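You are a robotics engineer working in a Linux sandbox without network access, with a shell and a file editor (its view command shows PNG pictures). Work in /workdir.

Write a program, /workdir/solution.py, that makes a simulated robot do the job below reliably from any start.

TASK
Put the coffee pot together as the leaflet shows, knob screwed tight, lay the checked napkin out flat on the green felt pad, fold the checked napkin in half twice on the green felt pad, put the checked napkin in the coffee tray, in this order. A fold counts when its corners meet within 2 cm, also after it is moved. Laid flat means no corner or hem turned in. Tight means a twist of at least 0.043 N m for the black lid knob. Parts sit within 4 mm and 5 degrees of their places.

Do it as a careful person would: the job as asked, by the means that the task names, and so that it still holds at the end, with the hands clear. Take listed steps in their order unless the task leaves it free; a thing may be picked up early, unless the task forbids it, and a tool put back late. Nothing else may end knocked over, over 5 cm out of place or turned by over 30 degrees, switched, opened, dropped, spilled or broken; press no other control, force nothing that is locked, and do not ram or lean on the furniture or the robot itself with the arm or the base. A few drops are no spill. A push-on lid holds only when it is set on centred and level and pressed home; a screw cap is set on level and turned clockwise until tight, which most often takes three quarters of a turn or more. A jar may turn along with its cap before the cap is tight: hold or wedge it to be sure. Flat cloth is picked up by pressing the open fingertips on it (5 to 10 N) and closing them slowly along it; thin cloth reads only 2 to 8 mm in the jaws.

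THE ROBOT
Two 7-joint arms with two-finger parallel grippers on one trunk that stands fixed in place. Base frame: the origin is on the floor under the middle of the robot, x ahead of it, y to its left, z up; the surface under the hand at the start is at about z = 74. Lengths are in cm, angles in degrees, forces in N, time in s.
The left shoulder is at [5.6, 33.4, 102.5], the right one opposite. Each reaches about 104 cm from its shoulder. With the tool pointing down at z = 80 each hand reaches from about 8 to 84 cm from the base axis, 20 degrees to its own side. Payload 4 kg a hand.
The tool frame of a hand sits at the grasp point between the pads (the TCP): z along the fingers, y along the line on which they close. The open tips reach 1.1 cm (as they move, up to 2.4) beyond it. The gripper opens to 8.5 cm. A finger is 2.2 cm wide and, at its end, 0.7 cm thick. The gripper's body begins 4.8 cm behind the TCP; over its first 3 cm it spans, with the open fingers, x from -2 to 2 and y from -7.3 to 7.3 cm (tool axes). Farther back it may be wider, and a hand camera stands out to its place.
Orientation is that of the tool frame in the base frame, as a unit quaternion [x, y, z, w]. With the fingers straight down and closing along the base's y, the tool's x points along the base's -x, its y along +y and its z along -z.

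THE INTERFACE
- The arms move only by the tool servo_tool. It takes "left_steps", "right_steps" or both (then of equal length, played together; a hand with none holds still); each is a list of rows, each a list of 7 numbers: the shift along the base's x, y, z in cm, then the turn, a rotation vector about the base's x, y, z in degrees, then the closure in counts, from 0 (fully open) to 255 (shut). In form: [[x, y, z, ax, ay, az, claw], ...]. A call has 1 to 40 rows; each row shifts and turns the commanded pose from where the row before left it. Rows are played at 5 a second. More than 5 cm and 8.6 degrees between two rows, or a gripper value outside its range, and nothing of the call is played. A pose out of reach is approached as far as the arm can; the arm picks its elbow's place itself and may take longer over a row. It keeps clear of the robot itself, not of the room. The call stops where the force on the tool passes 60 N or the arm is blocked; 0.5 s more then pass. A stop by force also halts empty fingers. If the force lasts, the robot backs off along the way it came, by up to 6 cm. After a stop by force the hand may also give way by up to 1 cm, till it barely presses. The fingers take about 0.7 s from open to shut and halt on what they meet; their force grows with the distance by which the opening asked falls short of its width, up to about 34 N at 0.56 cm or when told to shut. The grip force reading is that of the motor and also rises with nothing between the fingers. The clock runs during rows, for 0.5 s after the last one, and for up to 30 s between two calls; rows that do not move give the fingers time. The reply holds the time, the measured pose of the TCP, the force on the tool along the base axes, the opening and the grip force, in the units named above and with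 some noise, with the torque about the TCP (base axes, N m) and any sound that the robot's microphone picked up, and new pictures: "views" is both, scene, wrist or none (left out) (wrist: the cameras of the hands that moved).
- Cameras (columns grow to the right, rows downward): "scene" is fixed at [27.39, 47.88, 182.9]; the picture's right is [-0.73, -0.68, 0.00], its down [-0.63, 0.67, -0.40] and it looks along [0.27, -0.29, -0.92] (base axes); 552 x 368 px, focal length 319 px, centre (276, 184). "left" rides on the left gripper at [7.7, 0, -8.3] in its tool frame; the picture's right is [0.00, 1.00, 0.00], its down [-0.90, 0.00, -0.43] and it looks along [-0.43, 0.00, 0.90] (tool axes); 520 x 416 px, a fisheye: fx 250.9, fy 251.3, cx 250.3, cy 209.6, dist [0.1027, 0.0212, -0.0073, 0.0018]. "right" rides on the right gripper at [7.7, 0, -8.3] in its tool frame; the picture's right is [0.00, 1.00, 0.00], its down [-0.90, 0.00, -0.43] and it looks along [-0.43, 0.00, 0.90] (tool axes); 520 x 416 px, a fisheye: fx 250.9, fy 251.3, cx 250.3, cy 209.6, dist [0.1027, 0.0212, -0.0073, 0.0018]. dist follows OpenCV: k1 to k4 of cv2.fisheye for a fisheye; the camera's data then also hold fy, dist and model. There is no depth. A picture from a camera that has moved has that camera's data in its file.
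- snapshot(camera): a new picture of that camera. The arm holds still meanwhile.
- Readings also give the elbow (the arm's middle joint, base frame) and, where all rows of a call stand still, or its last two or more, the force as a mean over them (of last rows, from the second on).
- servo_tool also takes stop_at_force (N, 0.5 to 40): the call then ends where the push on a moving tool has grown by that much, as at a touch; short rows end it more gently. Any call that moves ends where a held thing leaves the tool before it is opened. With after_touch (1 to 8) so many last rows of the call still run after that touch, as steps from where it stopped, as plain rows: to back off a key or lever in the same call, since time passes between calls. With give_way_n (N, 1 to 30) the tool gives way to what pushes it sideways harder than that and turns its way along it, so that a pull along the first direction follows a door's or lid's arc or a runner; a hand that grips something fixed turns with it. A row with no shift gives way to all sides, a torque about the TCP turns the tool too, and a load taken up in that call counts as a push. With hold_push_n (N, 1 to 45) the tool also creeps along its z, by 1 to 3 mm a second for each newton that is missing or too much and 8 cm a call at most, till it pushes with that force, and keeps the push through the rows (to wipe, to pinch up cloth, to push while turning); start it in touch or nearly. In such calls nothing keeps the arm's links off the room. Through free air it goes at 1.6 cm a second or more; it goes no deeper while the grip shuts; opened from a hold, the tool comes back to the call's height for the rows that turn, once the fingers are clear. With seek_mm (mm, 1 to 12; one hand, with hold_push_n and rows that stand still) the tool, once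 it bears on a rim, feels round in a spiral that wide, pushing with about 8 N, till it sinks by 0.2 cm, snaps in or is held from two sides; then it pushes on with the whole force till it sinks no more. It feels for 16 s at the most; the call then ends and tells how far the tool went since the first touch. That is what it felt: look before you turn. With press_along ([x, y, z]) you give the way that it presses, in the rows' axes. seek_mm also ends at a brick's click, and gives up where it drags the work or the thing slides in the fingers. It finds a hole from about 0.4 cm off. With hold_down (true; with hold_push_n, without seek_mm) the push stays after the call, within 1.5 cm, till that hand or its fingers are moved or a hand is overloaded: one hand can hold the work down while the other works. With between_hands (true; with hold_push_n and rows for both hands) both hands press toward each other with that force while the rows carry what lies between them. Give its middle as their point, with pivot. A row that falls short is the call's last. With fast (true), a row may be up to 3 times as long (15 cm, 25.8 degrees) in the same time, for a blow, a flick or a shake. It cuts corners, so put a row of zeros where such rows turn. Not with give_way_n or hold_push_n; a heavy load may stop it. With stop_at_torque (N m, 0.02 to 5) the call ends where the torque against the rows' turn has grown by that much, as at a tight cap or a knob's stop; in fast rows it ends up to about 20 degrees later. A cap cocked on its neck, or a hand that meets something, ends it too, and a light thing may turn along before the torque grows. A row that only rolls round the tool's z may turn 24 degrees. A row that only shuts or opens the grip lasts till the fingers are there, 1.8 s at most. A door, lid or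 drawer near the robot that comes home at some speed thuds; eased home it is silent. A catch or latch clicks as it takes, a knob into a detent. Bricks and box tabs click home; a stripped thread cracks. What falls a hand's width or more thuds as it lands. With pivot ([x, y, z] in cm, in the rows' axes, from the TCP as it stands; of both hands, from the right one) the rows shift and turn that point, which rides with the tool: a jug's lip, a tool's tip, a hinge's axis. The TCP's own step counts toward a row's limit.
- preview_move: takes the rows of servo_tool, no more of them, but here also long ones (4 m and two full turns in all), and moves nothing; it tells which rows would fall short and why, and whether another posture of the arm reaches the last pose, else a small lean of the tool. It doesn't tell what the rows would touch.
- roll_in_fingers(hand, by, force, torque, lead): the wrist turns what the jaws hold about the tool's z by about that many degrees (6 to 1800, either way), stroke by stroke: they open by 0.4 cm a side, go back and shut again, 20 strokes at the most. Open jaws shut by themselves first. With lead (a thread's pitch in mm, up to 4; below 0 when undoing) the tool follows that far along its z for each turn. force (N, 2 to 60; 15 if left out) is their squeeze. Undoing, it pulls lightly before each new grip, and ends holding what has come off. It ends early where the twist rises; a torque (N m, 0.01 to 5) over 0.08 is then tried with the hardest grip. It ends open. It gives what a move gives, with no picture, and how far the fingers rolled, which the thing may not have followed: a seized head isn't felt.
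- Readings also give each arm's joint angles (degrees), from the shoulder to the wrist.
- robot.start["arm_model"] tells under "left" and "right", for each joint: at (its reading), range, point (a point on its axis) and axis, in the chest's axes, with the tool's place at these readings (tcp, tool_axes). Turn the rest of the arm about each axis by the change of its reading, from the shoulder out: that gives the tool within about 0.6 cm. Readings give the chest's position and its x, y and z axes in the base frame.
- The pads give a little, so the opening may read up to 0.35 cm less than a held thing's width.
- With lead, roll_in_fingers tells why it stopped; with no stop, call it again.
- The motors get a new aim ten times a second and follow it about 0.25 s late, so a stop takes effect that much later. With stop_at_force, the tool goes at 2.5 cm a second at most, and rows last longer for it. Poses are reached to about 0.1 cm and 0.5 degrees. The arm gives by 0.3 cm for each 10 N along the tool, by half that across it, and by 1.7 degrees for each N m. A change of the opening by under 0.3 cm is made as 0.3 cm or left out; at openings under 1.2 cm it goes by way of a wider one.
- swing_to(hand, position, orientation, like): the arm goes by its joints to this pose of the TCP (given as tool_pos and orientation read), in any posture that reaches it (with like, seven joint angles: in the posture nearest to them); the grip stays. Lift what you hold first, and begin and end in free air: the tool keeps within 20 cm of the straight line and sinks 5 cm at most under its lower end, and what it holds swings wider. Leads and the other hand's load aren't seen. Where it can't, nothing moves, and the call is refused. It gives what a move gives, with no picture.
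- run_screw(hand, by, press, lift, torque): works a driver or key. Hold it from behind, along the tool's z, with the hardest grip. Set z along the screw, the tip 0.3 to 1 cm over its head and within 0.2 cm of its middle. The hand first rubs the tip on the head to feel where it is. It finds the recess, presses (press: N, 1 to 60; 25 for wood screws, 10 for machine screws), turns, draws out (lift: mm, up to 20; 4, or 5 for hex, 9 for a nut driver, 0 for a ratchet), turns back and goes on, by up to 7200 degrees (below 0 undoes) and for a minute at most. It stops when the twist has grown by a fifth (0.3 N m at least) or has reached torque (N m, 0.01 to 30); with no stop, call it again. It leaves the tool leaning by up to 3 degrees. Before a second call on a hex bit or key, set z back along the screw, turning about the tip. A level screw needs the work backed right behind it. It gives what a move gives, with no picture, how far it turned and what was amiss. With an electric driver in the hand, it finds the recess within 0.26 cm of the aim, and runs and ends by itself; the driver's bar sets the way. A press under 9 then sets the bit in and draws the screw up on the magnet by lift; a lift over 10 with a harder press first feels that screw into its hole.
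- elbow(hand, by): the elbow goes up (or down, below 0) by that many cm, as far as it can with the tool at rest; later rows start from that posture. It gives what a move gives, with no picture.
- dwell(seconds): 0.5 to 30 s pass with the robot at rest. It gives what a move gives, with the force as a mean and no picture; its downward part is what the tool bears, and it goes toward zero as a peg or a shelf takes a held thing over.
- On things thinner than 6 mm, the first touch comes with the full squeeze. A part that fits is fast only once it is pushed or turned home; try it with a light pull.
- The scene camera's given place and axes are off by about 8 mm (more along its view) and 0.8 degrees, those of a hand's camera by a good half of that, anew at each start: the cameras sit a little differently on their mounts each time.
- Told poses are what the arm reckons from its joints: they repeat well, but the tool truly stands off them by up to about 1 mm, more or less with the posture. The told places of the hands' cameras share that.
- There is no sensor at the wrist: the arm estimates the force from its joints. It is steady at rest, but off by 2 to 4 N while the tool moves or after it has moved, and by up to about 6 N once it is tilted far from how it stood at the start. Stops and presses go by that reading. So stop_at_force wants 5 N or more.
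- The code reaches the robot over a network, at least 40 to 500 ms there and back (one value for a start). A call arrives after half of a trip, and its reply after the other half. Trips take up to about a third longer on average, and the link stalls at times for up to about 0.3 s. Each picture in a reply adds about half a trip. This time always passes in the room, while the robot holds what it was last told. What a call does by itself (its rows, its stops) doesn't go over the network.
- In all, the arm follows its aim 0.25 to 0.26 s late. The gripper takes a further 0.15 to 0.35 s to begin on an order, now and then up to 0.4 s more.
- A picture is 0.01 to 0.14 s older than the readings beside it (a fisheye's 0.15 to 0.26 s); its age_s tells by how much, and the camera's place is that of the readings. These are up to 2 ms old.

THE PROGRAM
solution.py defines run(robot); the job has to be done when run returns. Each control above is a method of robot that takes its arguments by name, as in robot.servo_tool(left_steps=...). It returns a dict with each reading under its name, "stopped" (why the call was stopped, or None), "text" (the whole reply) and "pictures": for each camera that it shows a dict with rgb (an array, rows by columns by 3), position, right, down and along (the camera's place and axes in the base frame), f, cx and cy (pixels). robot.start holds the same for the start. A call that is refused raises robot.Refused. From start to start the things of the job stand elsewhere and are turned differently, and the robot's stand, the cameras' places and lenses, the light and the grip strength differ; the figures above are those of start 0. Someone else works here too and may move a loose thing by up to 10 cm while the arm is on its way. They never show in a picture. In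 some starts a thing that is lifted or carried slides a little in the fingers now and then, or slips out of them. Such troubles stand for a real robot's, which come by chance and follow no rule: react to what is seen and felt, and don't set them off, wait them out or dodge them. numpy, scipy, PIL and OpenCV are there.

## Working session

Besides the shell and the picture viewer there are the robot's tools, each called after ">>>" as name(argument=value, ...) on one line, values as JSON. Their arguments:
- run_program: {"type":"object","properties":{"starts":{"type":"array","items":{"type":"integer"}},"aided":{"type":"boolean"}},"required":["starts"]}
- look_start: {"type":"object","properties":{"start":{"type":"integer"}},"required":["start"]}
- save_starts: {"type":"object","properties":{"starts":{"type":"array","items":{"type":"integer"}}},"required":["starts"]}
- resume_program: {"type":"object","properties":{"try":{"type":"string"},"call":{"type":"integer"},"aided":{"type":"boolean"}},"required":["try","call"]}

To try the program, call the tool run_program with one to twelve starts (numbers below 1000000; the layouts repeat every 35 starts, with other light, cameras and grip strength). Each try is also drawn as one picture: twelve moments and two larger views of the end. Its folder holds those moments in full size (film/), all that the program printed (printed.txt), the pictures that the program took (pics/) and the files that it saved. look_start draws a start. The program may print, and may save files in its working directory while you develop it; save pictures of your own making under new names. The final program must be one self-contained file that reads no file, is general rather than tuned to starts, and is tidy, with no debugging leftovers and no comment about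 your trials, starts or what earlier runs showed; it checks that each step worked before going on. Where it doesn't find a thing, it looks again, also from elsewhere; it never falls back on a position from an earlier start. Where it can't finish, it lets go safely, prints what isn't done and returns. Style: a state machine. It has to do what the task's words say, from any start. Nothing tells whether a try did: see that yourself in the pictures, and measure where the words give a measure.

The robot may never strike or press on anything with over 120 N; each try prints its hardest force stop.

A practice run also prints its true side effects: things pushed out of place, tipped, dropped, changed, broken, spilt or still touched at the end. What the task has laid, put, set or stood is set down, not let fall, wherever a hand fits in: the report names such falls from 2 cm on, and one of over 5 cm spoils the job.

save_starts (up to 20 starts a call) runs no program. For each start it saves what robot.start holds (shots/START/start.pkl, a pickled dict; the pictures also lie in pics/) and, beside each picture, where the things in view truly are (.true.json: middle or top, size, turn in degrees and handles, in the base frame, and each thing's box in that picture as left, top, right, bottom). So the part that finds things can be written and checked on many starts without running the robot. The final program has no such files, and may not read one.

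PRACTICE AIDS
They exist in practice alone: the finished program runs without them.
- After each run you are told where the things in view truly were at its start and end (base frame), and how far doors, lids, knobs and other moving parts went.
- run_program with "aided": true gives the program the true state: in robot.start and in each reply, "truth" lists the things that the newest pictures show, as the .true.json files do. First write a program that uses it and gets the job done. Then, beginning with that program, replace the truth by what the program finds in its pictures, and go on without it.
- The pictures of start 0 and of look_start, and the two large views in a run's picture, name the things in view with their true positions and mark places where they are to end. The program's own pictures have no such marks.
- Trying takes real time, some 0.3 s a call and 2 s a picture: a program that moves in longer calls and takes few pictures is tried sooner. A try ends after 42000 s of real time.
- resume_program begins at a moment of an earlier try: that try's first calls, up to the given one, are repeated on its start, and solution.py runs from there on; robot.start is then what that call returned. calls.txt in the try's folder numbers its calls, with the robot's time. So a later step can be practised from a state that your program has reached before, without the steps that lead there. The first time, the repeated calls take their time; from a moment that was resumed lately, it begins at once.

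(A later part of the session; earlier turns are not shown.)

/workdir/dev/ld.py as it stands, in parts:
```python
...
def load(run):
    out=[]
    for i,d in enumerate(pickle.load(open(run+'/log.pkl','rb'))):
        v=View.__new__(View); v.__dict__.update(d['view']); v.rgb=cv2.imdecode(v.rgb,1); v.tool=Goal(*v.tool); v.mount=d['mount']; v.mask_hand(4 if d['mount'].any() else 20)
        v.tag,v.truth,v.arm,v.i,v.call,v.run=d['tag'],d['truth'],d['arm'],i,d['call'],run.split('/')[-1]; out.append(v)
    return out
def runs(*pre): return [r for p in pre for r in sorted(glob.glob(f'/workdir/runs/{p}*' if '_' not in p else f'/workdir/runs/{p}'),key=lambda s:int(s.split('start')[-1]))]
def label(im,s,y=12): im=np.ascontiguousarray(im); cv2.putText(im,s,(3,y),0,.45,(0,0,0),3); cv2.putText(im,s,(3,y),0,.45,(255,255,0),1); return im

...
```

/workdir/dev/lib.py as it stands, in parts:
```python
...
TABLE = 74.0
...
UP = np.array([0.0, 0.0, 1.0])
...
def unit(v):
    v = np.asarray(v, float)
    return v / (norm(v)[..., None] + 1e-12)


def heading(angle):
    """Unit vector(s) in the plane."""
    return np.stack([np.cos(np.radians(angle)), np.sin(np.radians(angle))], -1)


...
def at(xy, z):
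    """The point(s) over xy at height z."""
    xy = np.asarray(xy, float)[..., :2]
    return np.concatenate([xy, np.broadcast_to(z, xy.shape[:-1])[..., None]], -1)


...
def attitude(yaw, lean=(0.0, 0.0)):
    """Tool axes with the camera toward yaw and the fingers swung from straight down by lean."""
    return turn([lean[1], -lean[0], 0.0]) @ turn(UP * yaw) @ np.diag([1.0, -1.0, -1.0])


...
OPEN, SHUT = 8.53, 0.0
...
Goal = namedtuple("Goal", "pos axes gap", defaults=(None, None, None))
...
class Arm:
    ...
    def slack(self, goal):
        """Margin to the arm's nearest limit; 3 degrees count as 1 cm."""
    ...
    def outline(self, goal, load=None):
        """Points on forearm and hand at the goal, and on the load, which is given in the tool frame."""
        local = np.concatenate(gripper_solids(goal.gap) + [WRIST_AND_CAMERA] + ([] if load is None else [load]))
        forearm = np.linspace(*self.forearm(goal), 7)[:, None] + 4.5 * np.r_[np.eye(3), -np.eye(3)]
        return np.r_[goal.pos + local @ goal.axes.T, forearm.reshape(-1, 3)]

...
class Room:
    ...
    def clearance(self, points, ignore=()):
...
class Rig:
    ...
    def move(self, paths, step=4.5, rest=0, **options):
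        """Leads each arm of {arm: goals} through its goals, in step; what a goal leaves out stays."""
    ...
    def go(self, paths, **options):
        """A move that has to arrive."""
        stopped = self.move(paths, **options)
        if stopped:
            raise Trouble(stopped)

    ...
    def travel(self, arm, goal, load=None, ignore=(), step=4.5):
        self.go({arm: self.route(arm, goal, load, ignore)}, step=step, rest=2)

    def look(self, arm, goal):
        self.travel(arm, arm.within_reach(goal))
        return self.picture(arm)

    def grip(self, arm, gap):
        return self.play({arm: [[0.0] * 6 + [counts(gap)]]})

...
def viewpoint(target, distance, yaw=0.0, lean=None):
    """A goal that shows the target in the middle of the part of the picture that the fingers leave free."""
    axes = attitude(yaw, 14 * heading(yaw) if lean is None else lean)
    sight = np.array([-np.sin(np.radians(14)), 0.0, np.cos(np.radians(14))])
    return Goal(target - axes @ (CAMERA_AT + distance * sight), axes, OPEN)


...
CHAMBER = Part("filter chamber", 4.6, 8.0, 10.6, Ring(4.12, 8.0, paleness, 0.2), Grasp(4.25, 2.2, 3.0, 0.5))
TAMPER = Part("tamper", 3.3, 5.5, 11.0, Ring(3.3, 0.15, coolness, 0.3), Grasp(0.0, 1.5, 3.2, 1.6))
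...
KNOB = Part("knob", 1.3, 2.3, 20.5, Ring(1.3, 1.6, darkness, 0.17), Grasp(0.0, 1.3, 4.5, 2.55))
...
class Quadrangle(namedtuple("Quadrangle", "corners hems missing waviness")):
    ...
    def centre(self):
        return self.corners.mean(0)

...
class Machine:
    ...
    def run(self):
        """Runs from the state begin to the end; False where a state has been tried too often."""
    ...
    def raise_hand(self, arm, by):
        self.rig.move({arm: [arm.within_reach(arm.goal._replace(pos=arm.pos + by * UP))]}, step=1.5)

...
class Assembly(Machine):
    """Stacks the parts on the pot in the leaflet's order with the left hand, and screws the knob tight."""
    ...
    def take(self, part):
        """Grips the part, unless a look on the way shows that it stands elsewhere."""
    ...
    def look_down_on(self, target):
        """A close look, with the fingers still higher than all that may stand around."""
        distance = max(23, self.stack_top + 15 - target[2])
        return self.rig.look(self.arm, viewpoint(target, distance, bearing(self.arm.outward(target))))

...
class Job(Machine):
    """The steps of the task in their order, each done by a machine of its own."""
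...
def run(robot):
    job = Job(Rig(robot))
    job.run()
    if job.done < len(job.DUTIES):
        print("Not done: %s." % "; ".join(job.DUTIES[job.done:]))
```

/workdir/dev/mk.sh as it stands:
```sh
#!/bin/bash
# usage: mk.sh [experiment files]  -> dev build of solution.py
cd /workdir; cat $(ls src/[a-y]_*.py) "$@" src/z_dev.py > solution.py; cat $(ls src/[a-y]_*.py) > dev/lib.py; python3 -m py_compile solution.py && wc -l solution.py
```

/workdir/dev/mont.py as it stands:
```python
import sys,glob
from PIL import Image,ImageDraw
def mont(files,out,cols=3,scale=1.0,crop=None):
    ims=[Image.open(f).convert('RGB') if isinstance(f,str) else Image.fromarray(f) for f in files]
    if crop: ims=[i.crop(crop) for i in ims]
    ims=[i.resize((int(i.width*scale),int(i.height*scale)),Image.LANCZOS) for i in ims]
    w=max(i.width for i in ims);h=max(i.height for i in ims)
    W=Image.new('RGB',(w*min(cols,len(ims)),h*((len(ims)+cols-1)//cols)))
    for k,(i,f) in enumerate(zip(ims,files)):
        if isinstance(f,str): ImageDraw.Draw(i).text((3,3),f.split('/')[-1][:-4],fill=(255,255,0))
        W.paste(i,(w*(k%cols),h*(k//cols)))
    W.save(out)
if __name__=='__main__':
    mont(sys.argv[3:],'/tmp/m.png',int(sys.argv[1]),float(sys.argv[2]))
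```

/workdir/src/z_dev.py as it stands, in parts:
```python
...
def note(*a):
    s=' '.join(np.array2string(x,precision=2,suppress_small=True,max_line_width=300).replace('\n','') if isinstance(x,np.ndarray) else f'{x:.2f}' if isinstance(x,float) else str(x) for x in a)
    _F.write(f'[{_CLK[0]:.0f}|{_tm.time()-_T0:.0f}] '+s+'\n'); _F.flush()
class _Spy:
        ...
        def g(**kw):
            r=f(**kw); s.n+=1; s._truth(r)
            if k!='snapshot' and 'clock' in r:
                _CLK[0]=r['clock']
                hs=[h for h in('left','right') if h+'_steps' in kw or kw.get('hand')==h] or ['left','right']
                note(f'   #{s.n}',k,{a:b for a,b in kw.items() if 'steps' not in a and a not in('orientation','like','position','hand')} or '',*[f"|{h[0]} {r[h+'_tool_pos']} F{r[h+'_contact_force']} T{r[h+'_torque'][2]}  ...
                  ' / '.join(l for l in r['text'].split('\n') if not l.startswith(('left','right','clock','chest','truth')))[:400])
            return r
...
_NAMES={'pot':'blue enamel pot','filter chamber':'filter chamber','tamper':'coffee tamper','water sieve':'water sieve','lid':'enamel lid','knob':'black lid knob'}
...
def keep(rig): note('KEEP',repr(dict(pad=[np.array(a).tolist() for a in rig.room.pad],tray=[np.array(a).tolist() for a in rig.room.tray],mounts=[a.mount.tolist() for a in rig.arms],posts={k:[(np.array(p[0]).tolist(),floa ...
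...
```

>>> run_program(starts=[5,108,109,112,113,114,115,116,117,118,119,120], aided=true)

```text
start 5: the program ran to its end; ended at 359 s after 164 calls; force stops 0; side effects: none; picture: runs/099_start5/film.png
truly, at the start (base frame, cm): blue enamel pot middle [67.5, 29.8, 80.0], turned 24.0 degrees; filter chamber middle [75.0, 46.5, 78.0], turned 94.0 degrees; coffee tamper middle [61.5, 45.4, 76.7], turned 124.0 degrees; water sieve middle [51.8, 60.1, 74.9], turned -166.0 degrees; enamel lid middle [47.2, 35.0, 75.5], turned -18.0 degrees; black lid knob middle [51.9, 47.5, 75.1], turned -37.0 degrees; checked napkin middle [56.9, -21.4, 75.5], its own corners [[49.5, -11.1, 74.5], [47.5, -18.6, 75.4], [66.1, -27.6, 74.1], [58.1, -14.6, 75.8]], 24% lying open; green felt pad top [63.0, 5.3, 74.4], turned -90.0 degrees; coffee tray top [89.7, -28.6, 74.5], turned -68.0 degrees
truly, at the end (base frame, cm): blue enamel pot middle [67.5, 29.9, 80.0], turned 24.0 degrees; filter chamber middle [67.8, 30.1, 88.6], turned 73.0 degrees; enamel lid middle [67.9, 30.0, 93.5], turned 151.0 degrees; black lid knob middle [67.9, 30.0, 95.7], turned -133.0 degrees; checked napkin middle [56.9, -21.4, 75.5], its own corners [[49.5, -11.1, 74.5], [47.5, -18.6, 75.4], [66.1, -27.6, 74.1], [58.1, -14.6, 75.8]], 24% lying open; green felt pad top [63.0, 5.3, 74.4], turned -90.0 degrees; coffee tray top [89.7, -28.6, 74.5], turned -68.0 degrees

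start 108: the program ran to its end; ended at 366 s after 163 calls; force stops 0; side effects: none; picture: runs/099_start108/film.png
truly, at the start (base frame, cm): blue enamel pot middle [65.5, 25.6, 80.0], turned 5.0 degrees; filter chamber middle [74.2, 49.6, 78.0], turned -169.0 degrees; coffee tamper middle [51.0, 38.2, 76.7], turned -113.0 degrees; water sieve middle [55.7, 50.9, 74.9], turned -74.0 degrees; enamel lid middle [47.4, 23.9, 75.5], turned 102.0 degrees; black lid knob middle [43.2, 39.4, 75.1], turned 148.0 degrees; checked napkin middle [47.8, -29.4, 75.9], its own corners [[45.2, -19.9, 74.1], [38.5, -26.3, 74.2], [52.6, -30.5, 77.5], [50.9, -24.6, 74.7]], 19% lying open; green felt pad top [58.0, 0.3, 74.4], turned -90.0 degrees; coffee tray top [77.7, -37.0, 74.5], turned -113.0 degrees; coffee tray middle [77.7, -37.0, 75.5], turned -113.0 degrees
truly, at the end (base frame, cm): blue enamel pot middle [65.5, 25.6, 80.0], turned 5.0 degrees; filter chamber middle [65.8, 25.7, 88.6], turned 169.0 degrees; water sieve middle [65.8, 25.7, 91.9], turned -148.0 degrees; enamel lid middle [65.7, 25.7, 93.5], turned 38.0 degrees; black lid knob middle [65.7, 25.7, 95.7], turned 51.0 degrees; checked napkin middle [47.8, -29.4, 75.9], its own corners [[45.2, -19.9, 74.1], [38.5, -26.3, 74.2], [52.6, -30.5, 77.5], [50.9, -24.6, 74.7]], 19% lying open; green felt pad top [58.0, 0.3, 74.4], turned -90.0 degrees; coffee tray top [77.7, -37.0, 74.5], turned -113.0 degrees; leaflet middle [90.1, 15.5, 87.3], turned -85.0 degrees; coffee tray middle [77.7, -37.0, 75.5], turned -113.0 degrees

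start 109: the program ran to its end; ended at 355 s after 162 calls; force stops 0; side effects: none; picture: runs/099_start109/film.png
truly, at the start (base frame, cm): blue enamel pot middle [62.9, 25.7, 80.0], turned 3.0 degrees; filter chamber middle [74.4, 39.5, 78.0], turned -179.0 degrees; coffee tamper middle [64.3, 53.5, 76.7], turned -34.0 degrees; water sieve middle [44.0, 41.1, 74.9], turned 82.0 degrees; enamel lid middle [44.2, 28.9, 75.5], turned -4.0 degrees; black lid knob middle [60.3, 38.9, 75.1], turned -51.0 degrees; checked napkin middle [48.8, -38.3, 75.7], its own corners [[39.8, -28.1, 77.2], [38.9, -34.6, 75.0], [57.0, -41.7, 74.1], [51.0, -33.8, 74.7]], 25% lying open; green felt pad top [58.0, 0.3, 74.4], turned -90.0 degrees; coffee tray top [80.2, -31.1, 74.5], turned -54.0 degrees; coffee tray middle [80.2, -31.1, 75.5], turned -54.0 degrees
truly, at the end (base frame, cm): blue enamel pot middle [62.9, 25.7, 80.0], turned 3.0 degrees; filter chamber middle [63.3, 25.6, 88.6], turned 159.0 degrees; enamel lid middle [63.4, 25.7, 93.5], turned 126.0 degrees; black lid knob middle [63.4, 25.7, 95.7], turned 158.0 degrees; checked napkin middle [48.8, -38.3, 75.7], its own corners [[39.8, -28.1, 77.2], [38.9, -34.6, 75.0], [57.0, -41.7, 74.1], [51.0, -33.8, 74.7]], 25% lying open; green felt pad top [58.0, 0.3, 74.4], turned -90.0 degrees; coffee tray top [80.2, -31.1, 74.5], turned -54.0 degrees

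start 112: the program ran to its end; ended at 394 s after 163 calls; force stops 0; side effects: none; picture: runs/099_start112/film.png
truly, at the start (base frame, cm): blue enamel pot middle [68.4, 40.0, 80.0], turned -3.0 degrees; filter chamber middle [67.9, 52.7, 78.0], turned -81.0 degrees; coffee tamper middle [50.1, 54.6, 76.7], turned 36.0 degrees; water sieve middle [50.0, 67.5, 74.9], turned 104.0 degrees; enamel lid middle [46.3, 39.4, 75.5], turned -94.0 degrees; black lid knob middle [62.7, 63.2, 75.1], turned 28.0 degrees; checked napkin middle [48.9, -18.4, 76.1], its own corners [[41.9, -8.6, 74.1], [40.3, -19.7, 74.1], [50.7, -18.5, 80.0], [50.6, -11.0, 74.1]], 20% lying open; green felt pad top [58.0, 15.3, 74.4], turned -90.0 degrees; coffee tray top [75.4, -18.1, 74.5], turned -87.0 degrees
truly, at the end (base frame, cm): blue enamel pot middle [68.4, 40.0, 80.0], turned -3.0 degrees; filter chamber middle [68.7, 40.0, 88.6], turned -94.0 degrees; enamel lid middle [68.7, 40.0, 93.5], turned 115.0 degrees; black lid knob middle [68.7, 40.0, 95.7], turned -71.0 degrees; checked napkin middle [48.9, -18.4, 76.1], its own corners [[41.9, -8.6, 74.1], [40.3, -19.7, 74.1], [50.7, -18.5, 80.0], [50.6, -11.0, 74.1]], 20% lying open; green felt pad top [58.0, 15.3, 74.4], turned -90.0 degrees; coffee tray top [75.4, -18.1, 74.5], turned -87.0 degrees; leaflet middle [91.1, 34.0, 87.3], turned -91.0 degrees; coffee tray middle [75.4, -18.1, 75.5], turned -87.0 degrees

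start 113: the program ran to its end; ended at 402 s after 196 calls; force stops 0; side effects: none; picture: runs/099_start113/film.png
truly, at the start (base frame, cm): blue enamel pot middle [70.8, 23.2, 80.0], turned 0.0 degrees; filter chamber middle [67.5, 35.0, 78.0], turned -90.0 degrees; coffee tamper middle [74.7, 47.2, 76.7], turned 142.0 degrees; water sieve middle [50.7, 42.6, 74.9], turned 95.0 degrees; enamel lid middle [52.0, 21.6, 75.5], turned -84.0 degrees; black lid knob middle [51.5, 30.7, 75.1], turned 150.0 degrees; checked napkin middle [51.8, -40.8, 75.6], its own corners [[45.0, -32.5, 74.1], [41.5, -40.5, 75.0], [62.3, -44.3, 74.2], [52.2, -35.5, 74.8]], 23% lying open; green felt pad top [58.0, -4.7, 74.4], turned -90.0 degrees; coffee tray top [87.5, -28.6, 74.5], turned -118.0 degrees
truly, at the end (base frame, cm): blue enamel pot middle [71.0, 23.2, 80.0], turned -2.0 degrees; filter chamber middle [71.2, 23.1, 88.6], turned -108.0 degrees; enamel lid middle [71.2, 23.0, 93.5], turned -142.0 degrees; black lid knob middle [71.2, 23.0, 95.7], turned 57.0 degrees; checked napkin middle [51.8, -40.8, 75.6], its own corners [[45.0, -32.5, 74.1], [41.5, -40.5, 75.0], [62.3, -44.3, 74.2], [52.2, -35.5, 74.8]], 23% lying open; green felt pad top [58.0, -4.7, 74.4], turned -90.0 degrees; coffee tray top [87.5, -28.6, 74.5], turned -118.0 degrees; leaflet middle [95.0, 14.0, 87.3], turned -91.0 degrees
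offer: stopped in row 4 (left hand): the held thing left the tool; the commanded pose is now the measured one
pick: stopped in row 3 (left hand): the held thing left the tool; the commanded pose is now the measured one

start 114: the program ran to its end; ended at 374 s after 163 calls; force stops 0; side effects: none; picture: runs/099_start114/film.png
truly, at the start (base frame, cm): blue enamel pot middle [65.2, 29.8, 80.0], turned 15.0 degrees; filter chamber middle [67.0, 51.6, 78.0], turned 1.0 degrees; coffee tamper middle [55.9, 44.4, 76.7], turned -82.0 degrees; water sieve middle [53.6, 57.3, 74.9], turned 31.0 degrees; enamel lid middle [43.4, 31.3, 75.5], turned -128.0 degrees; black lid knob middle [47.9, 42.5, 75.1], turned -133.0 degrees; checked napkin middle [49.0, -24.4, 76.2], its own corners [[44.4, -15.5, 74.1], [39.8, -23.6, 75.0], [56.9, -28.3, 74.5], [50.9, -19.0, 74.2]], 18% lying open; green felt pad top [58.0, 5.3, 74.4], turned -90.0 degrees; coffee tray top [76.8, -27.1, 74.5], turned -92.0 degrees; coffee tray middle [76.8, -27.1, 75.5], turned -92.0 degrees
truly, at the end (base frame, cm): blue enamel pot middle [65.1, 29.9, 80.0], turned 16.0 degrees; filter chamber middle [65.5, 29.8, 88.6], turned -30.0 degrees; water sieve middle [65.7, 29.8, 91.9], turned -42.0 degrees; enamel lid middle [65.5, 29.7, 93.5], turned 23.0 degrees; black lid knob middle [65.5, 29.7, 95.7], turned 134.0 degrees; checked napkin middle [49.0, -24.4, 76.2], its own corners [[44.4, -15.5, 74.1], [39.8, -23.6, 75.0], [56.9, -28.3, 74.5], [50.9, -19.0, 74.2]], 18% lying open; green felt pad top [58.0, 5.3, 74.4], turned -90.0 degrees; coffee tray top [76.8, -27.1, 74.5], turned -92.0 degrees; leaflet middle [90.9, 33.6, 87.3], turned -86.0 degrees;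 coffee tray middle [76.8, -27.1, 75.5], turned -92.0 degrees

start 115: the program ran to its end; ended at 408 s after 179 calls; force stops 0; side effects: none; picture: runs/099_start115/film.png
truly, at the start (base frame, cm): blue enamel pot middle [69.4, 38.9, 80.0], turned -15.0 degrees; filter chamber middle [72.1, 59.3, 78.0], turned -70.0 degrees; coffee tamper middle [57.6, 63.0, 76.7], turned -3.0 degrees; water sieve middle [50.7, 48.4, 74.9], turned -80.0 degrees; enamel lid middle [48.2, 33.3, 75.5], turned -44.0 degrees; black lid knob middle [46.2, 62.5, 75.1], turned -40.0 degrees; checked napkin middle [56.6, -26.0, 75.5], its own corners [[48.7, -13.9, 74.1], [46.5, -22.2, 74.7], [63.4, -32.3, 74.1], [62.2, -20.2, 74.4]], 31% lying open; green felt pad top [63.0, 10.3, 74.4], turned -90.0 degrees; coffee tray top [82.4, -24.0, 74.5], turned -72.0 degrees
truly, at the end (base frame, cm): blue enamel pot middle [69.4, 38.9, 80.0], turned -15.0 degrees; filter chamber middle [69.8, 38.8, 88.6], turned -40.0 degrees; enamel lid middle [69.8, 38.8, 93.5], turned 147.0 degrees; black lid knob middle [69.8, 38.8, 95.7], turned -134.0 degrees; checked napkin middle [56.6, -26.0, 75.5], its own corners [[48.7, -13.9, 74.1], [46.5, -22.2, 74.7], [63.4, -32.3, 74.1], [62.2, -20.2, 74.4]], 31% lying open; green felt pad top [63.0, 10.3, 74.4], turned -90.0 degrees; coffee tray top [82.4, -24.0, 74.5], turned -72.0 degrees
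pick: the filter chamber is not where it was

start 116: the program ran to its end; ended at 375 s after 175 calls; force stops 0; side effects: none; picture: runs/099_start116/film.png
truly, at the start (base frame, cm): blue enamel pot middle [71.1, 21.6, 80.0], turned 2.0 degrees; filter chamber middle [74.5, 39.7, 78.0], turned -148.0 degrees; coffee tamper middle [48.2, 49.2, 76.7], turned -108.0 degrees; water sieve middle [48.1, 35.1, 74.9], turned -69.0 degrees; enamel lid middle [42.0, 20.2, 75.5], turned -169.0 degrees; black lid knob middle [58.9, 41.3, 75.1], turned 66.0 degrees; checked napkin middle [49.3, -39.8, 75.9], its own corners [[46.1, -30.7, 74.1], [40.6, -36.5, 74.1], [53.1, -41.2, 78.1], [56.5, -35.7, 74.7]], 20% lying open; green felt pad top [58.0, -4.7, 74.4], turned -90.0 degrees; coffee tray top [88.7, -34.3, 74.5], turned -57.0 degrees
truly, at the end (base frame, cm): blue enamel pot middle [71.2, 21.5, 80.0], turned 1.0 degrees; filter chamber middle [71.4, 21.4, 88.6], turned -174.0 degrees; enamel lid middle [71.4, 21.3, 93.5], turned 14.0 degrees; black lid knob middle [71.4, 21.3, 95.7], turned -44.0 degrees; checked napkin middle [49.3, -39.8, 75.9], its own corners [[46.1, -30.7, 74.1], [40.6, -36.5, 74.1], [53.1, -41.2, 78.1], [56.5, -35.7, 74.7]], 20% lying open; green felt pad top [58.0, -4.7, 74.4], turned -90.0 degrees; coffee tray top [88.7, -34.3, 74.5], turned -57.0 degrees; leaflet middle [94.9, 10.2, 87.3], turned -89.0 degrees

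start 117: the program ran to its end; ended at 338 s after 163 calls; force stops 0; side effects: none; picture: runs/099_start117/film.png
truly, at the start (base frame, cm): blue enamel pot middle [67.4, 30.2, 80.0], turned 17.0 degrees; filter chamber middle [75.6, 51.2, 78.0], turned -141.0 degrees; coffee tamper middle [59.3, 46.1, 76.7], turned -99.0 degrees; water sieve middle [44.9, 54.4, 74.9], turned 83.0 degrees; enamel lid middle [42.7, 31.5, 75.5], turned -109.0 degrees; black lid knob middle [63.1, 57.4, 75.1], turned 155.0 degrees; checked napkin middle [49.5, -29.6, 75.7], its own corners [[39.5, -21.4, 74.1], [39.2, -28.6, 74.8], [57.7, -30.1, 74.1], [49.8, -23.4, 74.6]], 23% lying open; green felt pad top [58.0, 5.3, 74.4], turned -90.0 degrees; coffee tray top [85.5, -26.0, 74.5], turned -93.0 degrees
truly, at the end (base frame, cm): blue enamel pot middle [67.4, 30.2, 80.0], turned 17.0 degrees; filter chamber middle [67.7, 30.2, 88.6], turned 174.0 degrees; water sieve middle [67.8, 30.3, 91.9], turned -175.0 degrees; enamel lid middle [67.8, 30.1, 93.5], turned 73.0 degrees; black lid knob middle [67.8, 30.1, 95.7], turned 63.0 degrees; checked napkin middle [49.5, -29.6, 75.7], its own corners [[39.5, -21.4, 74.1], [39.2, -28.6, 74.8], [57.7, -30.1, 74.1], [49.8, -23.4, 74.6]], 23% lying open; green felt pad top [58.0, 5.3, 74.4], turned -90.0 degrees; coffee tray top [85.5, -26.0, 74.5], turned -93.0 degrees; leaflet middle [92.5, 21.0, 87.3], turned -82.0 degrees

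start 118: the program ran to its end; ended at 361 s after 159 calls; force stops 0; side effects: none; picture: runs/099_start118/film.png
truly, at the start (base frame, cm): blue enamel pot middle [63.7, 44.4, 80.0], turned -17.0 degrees; filter chamber middle [73.7, 63.9, 78.0], turned 22.0 degrees; coffee tamper middle [54.6, 68.2, 76.7], turned -154.0 degrees; water sieve middle [44.7, 54.9, 74.9], turned -95.0 degrees; enamel lid middle [43.6, 42.0, 75.5], turned 95.0 degrees; black lid knob middle [55.3, 58.0, 75.1], turned 154.0 degrees; checked napkin middle [51.6, -18.9, 75.7], its own corners [[46.5, -10.7, 74.1], [41.6, -17.0, 75.5], [56.3, -21.3, 74.1], [54.8, -14.6, 74.1]], 24% lying open; green felt pad top [58.0, 15.3, 74.4], turned -90.0 degrees; coffee tray top [74.3, -21.2, 74.5], turned -93.0 degrees
truly, at the end (base frame, cm): blue enamel pot middle [63.7, 44.4, 80.0], turned -17.0 degrees; filter chamber middle [63.9, 44.3, 88.6], turned 66.0 degrees; enamel lid middle [64.2, 44.4, 93.5], turned -57.0 degrees; black lid knob middle [64.2, 44.4, 95.7], turned 38.0 degrees; checked napkin middle [51.6, -18.9, 75.7], its own corners [[46.5, -10.7, 74.1], [41.6, -17.0, 75.5], [56.3, -21.3, 74.1], [54.8, -14.6, 74.1]], 24% lying open; green felt pad top [58.0, 15.3, 74.4], turned -90.0 degrees; coffee tray top [74.3, -21.2, 74.5], turned -93.0 degrees; coffee tray middle [74.3, -21.2, 75.5], turned -93.0 degrees

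start 119: the program ran to its end; ended at 354 s after 163 calls; force stops 0; side effects: none; picture: runs/099_start119/film.png
truly, at the start (base frame, cm): blue enamel pot middle [65.1, 20.4, 80.0], turned 8.0 degrees; filter chamber middle [66.8, 35.6, 78.0], turned -86.0 degrees; coffee tamper middle [63.9, 48.9, 76.7], turned -88.0 degrees; water sieve middle [51.6, 49.4, 74.9], turned 11.0 degrees; enamel lid middle [44.1, 27.0, 75.5], turned 164.0 degrees; black lid knob middle [53.7, 31.8, 75.1], turned -87.0 degrees; checked napkin middle [47.7, -38.5, 76.0], its own corners [[40.4, -29.7, 74.1], [37.3, -39.1, 74.7], [58.4, -42.7, 74.1], [52.2, -31.3, 75.6]], 28% lying open; green felt pad top [58.0, -4.7, 74.4], turned -90.0 degrees; coffee tray top [78.9, -39.7, 74.5], turned -99.0 degrees
truly, at the end (base frame, cm): blue enamel pot middle [65.1, 20.4, 80.0], turned 8.0 degrees; filter chamber middle [65.5, 20.4, 88.6], turned -114.0 degrees; water sieve middle [65.6, 20.4, 91.9], turned -171.0 degrees; enamel lid middle [65.5, 20.3, 93.5], turned -21.0 degrees; black lid knob middle [65.5, 20.3, 95.7], turned -169.0 degrees; checked napkin middle [47.7, -38.5, 76.0], its own corners [[40.4, -29.7, 74.1], [37.3, -39.1, 74.7], [58.4, -42.7, 74.1], [52.2, -31.3, 75.6]], 28% lying open; green felt pad top [58.0, -4.7, 74.4], turned -90.0 degrees; coffee tray top [78.9, -39.7, 74.5], turned -99.0 degrees; leaflet middle [92.2, 25.6, 87.3], turned -89.0 degrees

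start 120: the program ran to its end; ended at 377 s after 182 calls; force stops 0; side effects: none; picture: runs/099_start120/film.png
truly, at the start (base frame, cm): blue enamel pot middle [66.5, 32.0, 80.0], turned 174.0 degrees; filter chamber middle [69.5, 45.6, 78.0], turned -89.0 degrees; coffee tamper middle [42.1, 45.3, 76.7], turned -6.0 degrees; water sieve middle [56.1, 52.1, 74.9], turned 142.0 degrees; enamel lid middle [44.5, 28.3, 75.5], turned -124.0 degrees; black lid knob middle [74.5, 57.0, 75.1], turned -22.0 degrees; checked napkin middle [48.4, -28.6, 75.8], its own corners [[40.6, -19.2, 74.1], [37.6, -28.3, 74.1], [56.3, -29.8, 74.1], [48.0, -24.2, 75.7]], 26% lying open; green felt pad top [58.0, 5.3, 74.4], turned -90.0 degrees; coffee tray top [89.0, -19.6, 74.5], turned -99.0 degrees
truly, at the end (base frame, cm): blue enamel pot middle [66.5, 32.0, 80.0], turned 174.0 degrees; filter chamber middle [66.2, 32.0, 88.6], turned -107.0 degrees; water sieve middle [66.3, 31.9, 91.9], turned -64.0 degrees; enamel lid middle [66.2, 31.9, 93.5], turned 100.0 degrees; black lid knob middle [66.2, 31.9, 95.7], turned -51.0 degrees; checked napkin middle [48.4, -28.6, 75.8], its own corners [[40.6, -19.2, 74.1], [37.6, -28.3, 74.1], [56.3, -29.8, 74.1], [48.0, -24.2, 75.7]], 26% lying open; green felt pad top [58.0, 5.3, 74.4], turned -90.0 degrees; coffee tray top [89.0, -19.6, 74.5], turned -99.0 degrees; leaflet middle [94.9, 27.7, 87.3], turned -94.0 degrees
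```

```bash
cd /workdir; python3 dev/t_as.py 099; grep -h '] closer' runs/099*/log.txt
```

```text
099/5    SURV cham tamp siev lid knob r.12/.61 SCRE DONE
099/108  SURV cham tamp siev lid knob sh0.2 r.11/.58 SCRE DONE
099/109  SURV cham tamp siev lid knob sh0.2 r.12/.48 SCRE DONE
099/112  SURV cham tamp siev lid knob sh0.3 r.14/.62 SCRE DONE
099/113  SURV cham tamp siev lid SLIP@16 <offer: stopped in row 4 (left hand): the held thin> SURV lid knob SLIP@6 <pick: stopped in row 3 (left hand): the held thing> SURV knob sh0.3 r.14/.49 SCRE DONE
099/114  SURV cham tamp siev lid knob r.12/.65 SCRE DONE
099/115  SURV <moved> SURV cham tamp siev lid knob r.07/.35 SCRE DONE
099/116  SURV cham sh0.3 tamp siev sh0.7 lid sh0.2 knob sh0.2 r.14/.57 SCRE DONE
099/117  SURV cham tamp siev lid knob r.14/.54 SCRE DONE
099/118  SURV cham tamp siev lid knob r.12/.55 SCRE DONE
099/119  SURV cham slid0.5 tamp siev lid knob sh0.2 r.12/.58 SCRE DONE
099/120  SURV cham tamp siev lid knob SET_ SURV knob r.09/.43 SCRE DONE
```

```bash
cd /workdir; cat > dev/x_tp.py <<'E'

def spread(self): self.done=4; return None
Job.spread=spread
RNG=None
def topple(self,part):
    global RNG
    rig,arm=self.rig,self.arm
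    RNG=RNG or np.random.default_rng(int(abs(rig.left.mount).sum()*1e4))
    self.take(part); rig.go({arm:[Goal(arm.pos+3*UP)]},step=1)
    rim=np.array([self.held[0]+h*self.held[1]+r*unit(np.cross(at(heading(a),0),self.held[1])) for a in range(0,360,30) for h,r in((0,part.radius),(part.height,part.radius if part is not TAMPER else .8))])
    for _ in range(3000):
        spot=at(self.room.pad.centre+[RNG.uniform(-10,16),RNG.uniform(20,48)],TABLE); way=RNG.uniform(-180,180); tilt={CHAMBER:62,TAMPER:80,KNOB:55}[part]
        axes=attitude(way,tilt*heading(way)); pos=spot-axes@self.held[0]; pos[2]+=TABLE+.7-(pos+rim@axes.T)[:,2].min(); g=Goal(pos,axes,SHUT)
        lie=spot-at(part.height*heading(way),0)
        if arm.slack(g)>1 and arm.slack(g._replace(pos=pos+10*UP))>1 and self.room.clearance(arm.outline(g,rim),[part.name])>3 and arm.outline(g)[:,2].min()>TABLE+.3 and self.room.clearance(np.array([spot,lie]),[part.name])>part.radius+3.5 and lie[0]>self.room.pad.centre[0]-13 and lie[1]<self.room.pad.centre[1]+50: break
    else: note('no spot')
    rig.travel(arm,g,rim,(part.name,),step=3); rig.grip(arm,5); rig.move({arm:[Goal(arm.pos-5*arm.axes[:,2]+(4*UP if part is KNOB else 0))]},step=1); self.held=None
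    self.room.posts[part.name]=[(lie,part.radius+2,TABLE+2*part.radius)]
    self.raise_hand(arm,12); rig.tag='trial'; self.look_down_on(lie); rig.tag=None
    t=TRUTH[_NAMES[part.name]]; note('TOPPLED',part.name,way,t); self.room.posts[part.name]=[(np.array(t['centre']),part.radius+2,TABLE+2*part.radius)]
def measure_pot(self):
    for part in (CHAMBER,TAMPER,KNOB): topple(self,part)
    keep(self.rig)
    self.rig.tag='far'
    for offset,lean in [((-8, 36), (14, 0)), ((10, 38), (25, 0)), ((0, 52), (14, 10)),((-4, 8), (14, 0))]: self.rig.look(self.arm, viewpoint(at(self.room.pad.centre + offset, TABLE), 40, 0, lean))
    for part in (CHAMBER,TAMPER,KNOB):
        self.rig.tag='near '+part.name; self.look_down_on(np.array(TRUTH[_NAMES[part.name]]['centre'])+at(RNG.normal(size=2),0))
Assembly.measure_pot=measure_pot
E
dev/mk.sh dev/x_tp.py
```

```text
2073 solution.py
```

>>> run_program(starts=[121,122,123,124,74,140], aided=true)

```text
start 121: the program ran to its end; ended at 224 s after 114 calls; force stops 0; side effects: none; picture: runs/100_start121/film.png
truly, at the start (base frame, cm): blue enamel pot middle [60.8, 32.5, 80.0], turned 100.0 degrees; filter chamber middle [67.7, 55.5, 78.0], turned -172.0 degrees; coffee tamper middle [54.2, 58.2, 76.7], turned 33.0 degrees; water sieve middle [46.1, 42.8, 74.9], turned -103.0 degrees; enamel lid middle [42.9, 29.1, 75.5], turned 75.0 degrees; black lid knob middle [40.4, 58.2, 75.1], turned 112.0 degrees; checked napkin middle [51.0, -24.2, 75.6], its own corners [[43.1, -16.3, 74.1], [40.8, -23.6, 75.4], [60.7, -28.3, 74.1], [53.3, -19.2, 75.9]], 26% lying open; green felt pad top [58.0, 5.3, 74.4], turned -90.0 degrees; coffee tray top [84.9, -28.4, 74.5], turned -95.0 degrees
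truly, at the end (base frame, cm): blue enamel pot middle [60.8, 32.5, 80.0], turned 100.0 degrees; filter chamber middle [74.5, 34.9, 78.0], turned 61.0 degrees; coffee tamper middle [65.9, 42.9, 76.7], turned -152.0 degrees; water sieve middle [46.1, 42.8, 74.9], turned -103.0 degrees; enamel lid middle [42.9, 29.1, 75.5], turned 75.0 degrees; black lid knob middle [55.9, 55.0, 75.3], turned 50.0 degrees; checked napkin middle [51.0, -24.2, 75.6], its own corners [[43.1, -16.3, 74.1], [40.8, -23.6, 75.4], [60.7, -28.3, 74.1], [53.3, -19.2, 75.9]], 26% lying open; green felt pad top [58.0, 5.3, 74.4], turned -90.0 degrees; coffee tray top [84.9, -28.4, 74.5], turned -95.0 degrees
measure_pot: no clear way for the left hand

start 122: the program ran to its end; ended at 156 s after 79 calls; force stops 0; side effects: none; picture: runs/100_start122/film.png
truly, at the start (base frame, cm): blue enamel pot middle [65.5, 29.9, 80.1], turned -178.0 degrees; filter chamber middle [50.5, 47.7, 78.0], turned 176.0 degrees; coffee tamper middle [72.4, 46.0, 76.7], turned -47.0 degrees; water sieve middle [70.3, 60.0, 74.9], turned 90.0 degrees; enamel lid middle [44.5, 30.9, 75.5], turned 14.0 degrees; black lid knob middle [61.5, 39.9, 75.1], turned -170.0 degrees; checked napkin middle [50.1, -22.1, 75.9], its own corners [[45.6, -11.6, 74.5], [42.9, -19.5, 75.1], [47.4, -23.9, 78.1], [55.0, -15.7, 74.1]], 21% lying open; green felt pad top [58.0, 5.3, 74.4], turned -90.0 degrees; coffee tray top [74.8, -31.8, 74.5], turned -84.0 degrees; coffee tray middle [74.8, -31.8, 75.5], turned -84.0 degrees
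truly, at the end (base frame, cm): blue enamel pot middle [65.5, 29.9, 80.1], turned -178.0 degrees; filter chamber middle [46.9, 47.1, 79.3], turned 53.0 degrees; coffee tamper middle [67.2, 44.8, 76.7], turned -14.0 degrees; water sieve middle [70.3, 60.0, 74.9], turned 90.0 degrees; enamel lid middle [44.5, 30.9, 75.5], turned 14.0 degrees; black lid knob middle [57.0, 55.2, 75.3], turned 22.0 degrees; checked napkin middle [50.1, -22.1, 75.9], its own corners [[45.6, -11.6, 74.5], [42.9, -19.5, 75.1], [47.4, -23.9, 78.1], [55.0, -15.7, 74.1]], 21% lying open; green felt pad top [58.0, 5.3, 74.4], turned -90.0 degrees; coffee tray top [74.8, -31.8, 74.5], turned -84.0 degrees; coffee tray middle [74.8, -31.8, 75.5], turned -84.0 degrees

start 123: the program ran to its end; ended at 367 s after 186 calls; force stops 0; side effects: none; picture: runs/100_start123/film.png
truly, at the start (base frame, cm): blue enamel pot middle [71.5, 40.7, 80.0], turned 17.0 degrees; filter chamber middle [75.7, 61.2, 78.0], turned -126.0 degrees; coffee tamper middle [38.7, 58.3, 76.7], turned 105.0 degrees; water sieve middle [52.5, 56.2, 74.9], turned -135.0 degrees; enamel lid middle [45.9, 38.2, 75.5], turned -34.0 degrees; black lid knob middle [62.3, 62.1, 75.1], turned -148.0 degrees; checked napkin middle [51.1, -16.0, 75.8], its own corners [[46.0, -4.3, 74.4], [42.3, -10.6, 74.5], [58.5, -19.0, 74.1], [57.2, -12.3, 74.1]], 25% lying open; green felt pad top [58.0, 15.3, 74.4], turned -90.0 degrees; coffee tray top [83.0, -19.7, 74.5], turned -115.0 degrees
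truly, at the end (base frame, cm): blue enamel pot middle [71.5, 40.7, 80.0], turned 17.0 degrees; filter chamber middle [56.2, 45.3, 78.0], turned 153.0 degrees; coffee tamper middle [38.7, 58.3, 76.7], turned 105.0 degrees; water sieve middle [52.5, 56.2, 74.9], turned -135.0 degrees; enamel lid middle [45.9, 38.2, 75.5], turned -34.0 degrees; black lid knob middle [62.3, 62.1, 75.1], turned -148.0 degrees; checked napkin middle [51.1, -16.0, 75.8], its own corners [[46.0, -4.3, 74.4], [42.3, -10.6, 74.5], [58.5, -19.0, 74.1], [57.2, -12.3, 74.1]], 25% lying open; green felt pad top [58.0, 15.3, 74.4], turned -90.0 degrees; coffee tray top [83.0, -19.7, 74.5], turned -115.0 degrees
measure_pot: no clear way for the left hand
measure_pot: no clear way for the left hand
measure_pot: no clear way for the left hand
measure_pot: no clear way for the left hand
measure_pot: no clear way for the left hand
measure_pot: no clear way for the left hand
measure_pot: no clear way for the left hand
measure_pot: no clear way for the left hand
Not done: putting the coffee pot together; laying the napkin out flat; folding the napkin twice; putting the n

start 124: the program ran to its end; ended at 157 s after 79 calls; force stops 0; side effects: none; picture: runs/100_start124/film.png
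truly, at the start (base frame, cm): blue enamel pot middle [71.3, 37.1, 80.0], turned 5.0 degrees; filter chamber middle [74.3, 50.6, 78.0], turned -101.0 degrees; coffee tamper middle [41.0, 57.2, 76.7], turned 55.0 degrees; water sieve middle [48.2, 42.4, 74.9], turned 158.0 degrees; enamel lid middle [68.7, 66.0, 75.5], turned -87.0 degrees; black lid knob middle [58.2, 49.2, 75.1], turned 119.0 degrees; checked napkin middle [48.9, -19.9, 75.5], its own corners [[40.8, -10.1, 74.1], [38.7, -20.4, 74.3], [56.4, -21.4, 74.1], [49.0, -15.1, 74.4]], 23% lying open; green felt pad top [58.0, 10.3, 74.4], turned -90.0 degrees; coffee tray top [83.3, -21.7, 74.5], turned -62.0 degrees
truly, at the end (base frame, cm): blue enamel pot middle [71.3, 37.1, 80.0], turned 5.0 degrees; filter chamber middle [54.4, 26.7, 79.7], turned -36.0 degrees; coffee tamper middle [50.5, 49.8, 76.7], turned -113.0 degrees; water sieve middle [48.2, 42.4, 74.9], turned 158.0 degrees; enamel lid middle [68.7, 66.0, 75.5], turned -87.0 degrees; black lid knob middle [56.5, 62.2, 75.1], turned -21.0 degrees; checked napkin middle [48.9, -19.9, 75.5], its own corners [[40.8, -10.1, 74.1], [38.7, -20.4, 74.3], [56.4, -21.4, 74.1], [49.0, -15.1, 74.4]], 23% lying open; green felt pad top [58.0, 10.3, 74.4], turned -90.0 degrees; coffee tray top [83.3, -21.7, 74.5], turned -62.0 degrees

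start 74: the program ran to its end; ended at 204 s after 114 calls; force stops 0; side effects: none; picture: runs/100_start74/film.png
truly, at the start (base frame, cm): blue enamel pot middle [62.9, 25.7, 80.0], turned 3.0 degrees; filter chamber middle [74.4, 39.5, 78.0], turned -179.0 degrees; coffee tamper middle [64.3, 53.5, 76.7], turned -34.0 degrees; water sieve middle [44.0, 41.1, 74.9], turned 82.0 degrees; enamel lid middle [44.2, 28.9, 75.5], turned -4.0 degrees; black lid knob middle [60.3, 38.9, 75.1], turned -51.0 degrees; checked napkin middle [48.8, -38.3, 75.7], its own corners [[39.8, -28.1, 77.2], [38.9, -34.6, 75.0], [57.0, -41.7, 74.1], [51.0, -33.8, 74.7]], 25% lying open; green felt pad top [58.0, 0.3, 74.4], turned -90.0 degrees; coffee tray top [80.2, -31.1, 74.5], turned -54.0 degrees
truly, at the end (base frame, cm): blue enamel pot middle [62.9, 25.7, 80.0], turned 3.0 degrees; filter chamber middle [76.2, 33.0, 78.0], turned 89.0 degrees; coffee tamper middle [77.8, 42.7, 76.7], turned -177.0 degrees; water sieve middle [44.0, 41.1, 74.9], turned 82.0 degrees; enamel lid middle [44.2, 28.9, 75.5], turned -4.0 degrees; black lid knob middle [60.3, 44.1, 75.3], turned 179.0 degrees; checked napkin middle [48.8, -38.3, 75.7], its own corners [[39.8, -28.1, 77.2], [38.9, -34.6, 75.0], [57.0, -41.7, 74.1], [51.0, -33.8, 74.7]], 25% lying open; green felt pad top [58.0, 0.3, 74.4], turned -90.0 degrees; coffee tray top [80.2, -31.1, 74.5], turned -54.0 degrees
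measure_pot: the filter chamber is not where it was
measure_pot: no clear way for the left hand

start 140: the program ran to its end; ended at 262 s after 134 calls; force stops 0; side effects: none; picture: runs/100_start140/film.png
truly, at the start (base frame, cm): blue enamel pot middle [68.5, 41.0, 80.0], turned 4.0 degrees; filter chamber middle [67.9, 66.3, 78.0], turned -10.0 degrees; coffee tamper middle [57.4, 54.8, 76.7], turned -101.0 degrees; water sieve middle [46.2, 59.4, 74.9], turned 87.0 degrees; enamel lid middle [40.1, 39.5, 75.5], turned -43.0 degrees; black lid knob middle [46.9, 68.3, 75.1], turned 116.0 degrees; checked napkin middle [49.2, -12.9, 75.8], its own corners [[43.3, -4.1, 74.1], [40.6, -12.7, 74.6], [50.3, -15.0, 79.6], [51.6, -5.1, 74.1]], 20% lying open; green felt pad top [58.0, 15.3, 74.4], turned -90.0 degrees; coffee tray top [84.9, -15.4, 74.5], turned -112.0 degrees
truly, at the end (base frame, cm): blue enamel pot middle [68.5, 41.0, 80.0], turned 4.0 degrees; filter chamber middle [56.9, 31.3, 79.7], turned -7.0 degrees; coffee tamper middle [69.6, 58.7, 76.7], turned 180.0 degrees; water sieve middle [46.2, 59.4, 74.9], turned 87.0 degrees; enamel lid middle [40.1, 39.5, 75.5], turned -43.0 degrees; black lid knob middle [60.0, 51.6, 75.3], turned 25.0 degrees; checked napkin middle [49.2, -12.9, 75.8], its own corners [[43.3, -4.1, 74.1], [40.6, -12.7, 74.6], [50.3, -15.0, 79.6], [51.6, -5.1, 74.1]], 20% lying open; green felt pad top [58.0, 15.3, 74.4], turned -90.0 degrees; coffee tray top [84.9, -15.4, 74.5], turned -112.0 degrees; leaflet middle [90.6, 41.9, 87.3], turned -91.0 degrees
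measure_pot: no clear way for the left hand
measure_pot: no clear way for the left hand
```

```bash
cd /workdir; grep -h 'TOPPLED\|no spot' runs/100*/log.txt | sed "s/'name.*'centre'//; s/'size[^]]*\]//; s/, 'box.*//" | cut -c1-170; cd dev; python3 -c "
from ld import *
mont([label(v.rgb[20:280,120:380].copy(),v.run[9:]+' '+v.tag) for k in('filter','tamper','knob') for r in runs('100') for v in load(r) if v.tag.startswith('near '+k)],'o.png',6,1.0)"
```

```text
[91|79] TOPPLED filter chamber -27.12 {: [72.2, 47.2, 78.0], , 'yaw': 142.0, 'tilt': 0, 'foot_top_z': [74.0, 82.0]}
[102|90] no spot
[149|136] TOPPLED filter chamber -57.61 {: [74.5, 34.9, 78.0], , 'yaw': 61.0, 'tilt': 0, 'foot_top_z': [74.0, 82.0]}
[176|161] TOPPLED tamper -69.50 {: [65.9, 42.9, 76.7], , 'yaw': -152.0, 'tilt': 0, 'foot_top_z': [74.0, 79.5]}
[202|187] TOPPLED knob -43.71 {: [55.9, 55.0, 75.3], , 'yaw': 50.0, 'tilt': 90, 'foot_top_z': [73.7, 76.9]}
[86|76] TOPPLED filter chamber -66.98 {: [46.9, 47.1, 79.3], , 'yaw': 53.0, 'tilt': 60, 'foot_top_z': [72.3, 86.2]}
[111|101] TOPPLED tamper -54.69 {: [67.2, 44.8, 76.7], , 'yaw': -14.0, 'tilt': 0, 'foot_top_z': [74.0, 79.5]}
[136|125] TOPPLED knob -78.19 {: [57.0, 55.2, 75.3], , 'yaw': 22.0, 'tilt': 90, 'foot_top_z': [73.6, 77.0]}
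[80|69] no spot
[118|108] no spot
[155|146] no spot
[192|185] no spot
[230|223] no spot
[267|262] no spot
[304|299] no spot
[342|337] no spot
[90|84] TOPPLED filter chamber 75.80 {: [54.4, 26.7, 79.7], , 'yaw': -36.0, 'tilt': 60, 'foot_top_z': [72.1, 87.3]}
[116|109] TOPPLED tamper -54.15 {: [50.5, 49.8, 76.7], , 'yaw': -113.0, 'tilt': 0, 'foot_top_z': [74.0, 79.5]}
[138|129] TOPPLED knob -56.83 {: [56.5, 62.2, 75.1], , 'yaw': -21.0, 'tilt': 180, 'foot_top_z': [74.0, 76.3]}
[76|66] no spot
[126|114] TOPPLED filter chamber -32.17 {: [75.5, 58.6, 78.0], , 'yaw': -97.0, 'tilt': 0, 'foot_top_z': [74.0, 82.0]}
[136|125] no spot
[186|176] TOPPLED filter chamber 66.56 {: [56.9, 31.3, 79.7], , 'yaw': -7.0, 'tilt': 60, 'foot_top_z': [72.1, 87.2]}
[213|200] TOPPLED tamper -48.21 {: [69.6, 58.7, 76.7], , 'yaw': 180.0, 'tilt': 0, 'foot_top_z': [74.0, 79.5]}
[241|225] TOPPLED knob -52.40 {: [60.0, 51.6, 75.3], , 'yaw': 25.0, 'tilt': 90, 'foot_top_z': [73.9, 76.7]}
[93|87] no spot
[140|137] TOPPLED filter chamber -67.97 {: [76.2, 33.0, 78.0], , 'yaw': 89.0, 'tilt': 0, 'foot_top_z': [74.0, 82.0]}
[162|158] TOPPLED tamper -33.88 {: [77.8, 42.7, 76.7], , 'yaw': -177.0, 'tilt': 0, 'foot_top_z': [74.0, 79.5]}
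[186|181] TOPPLED knob -95.32 {: [60.3, 44.1, 75.3], , 'yaw': 179.0, 'tilt': 90, 'foot_top_z': [73.6, 77.0]}
```

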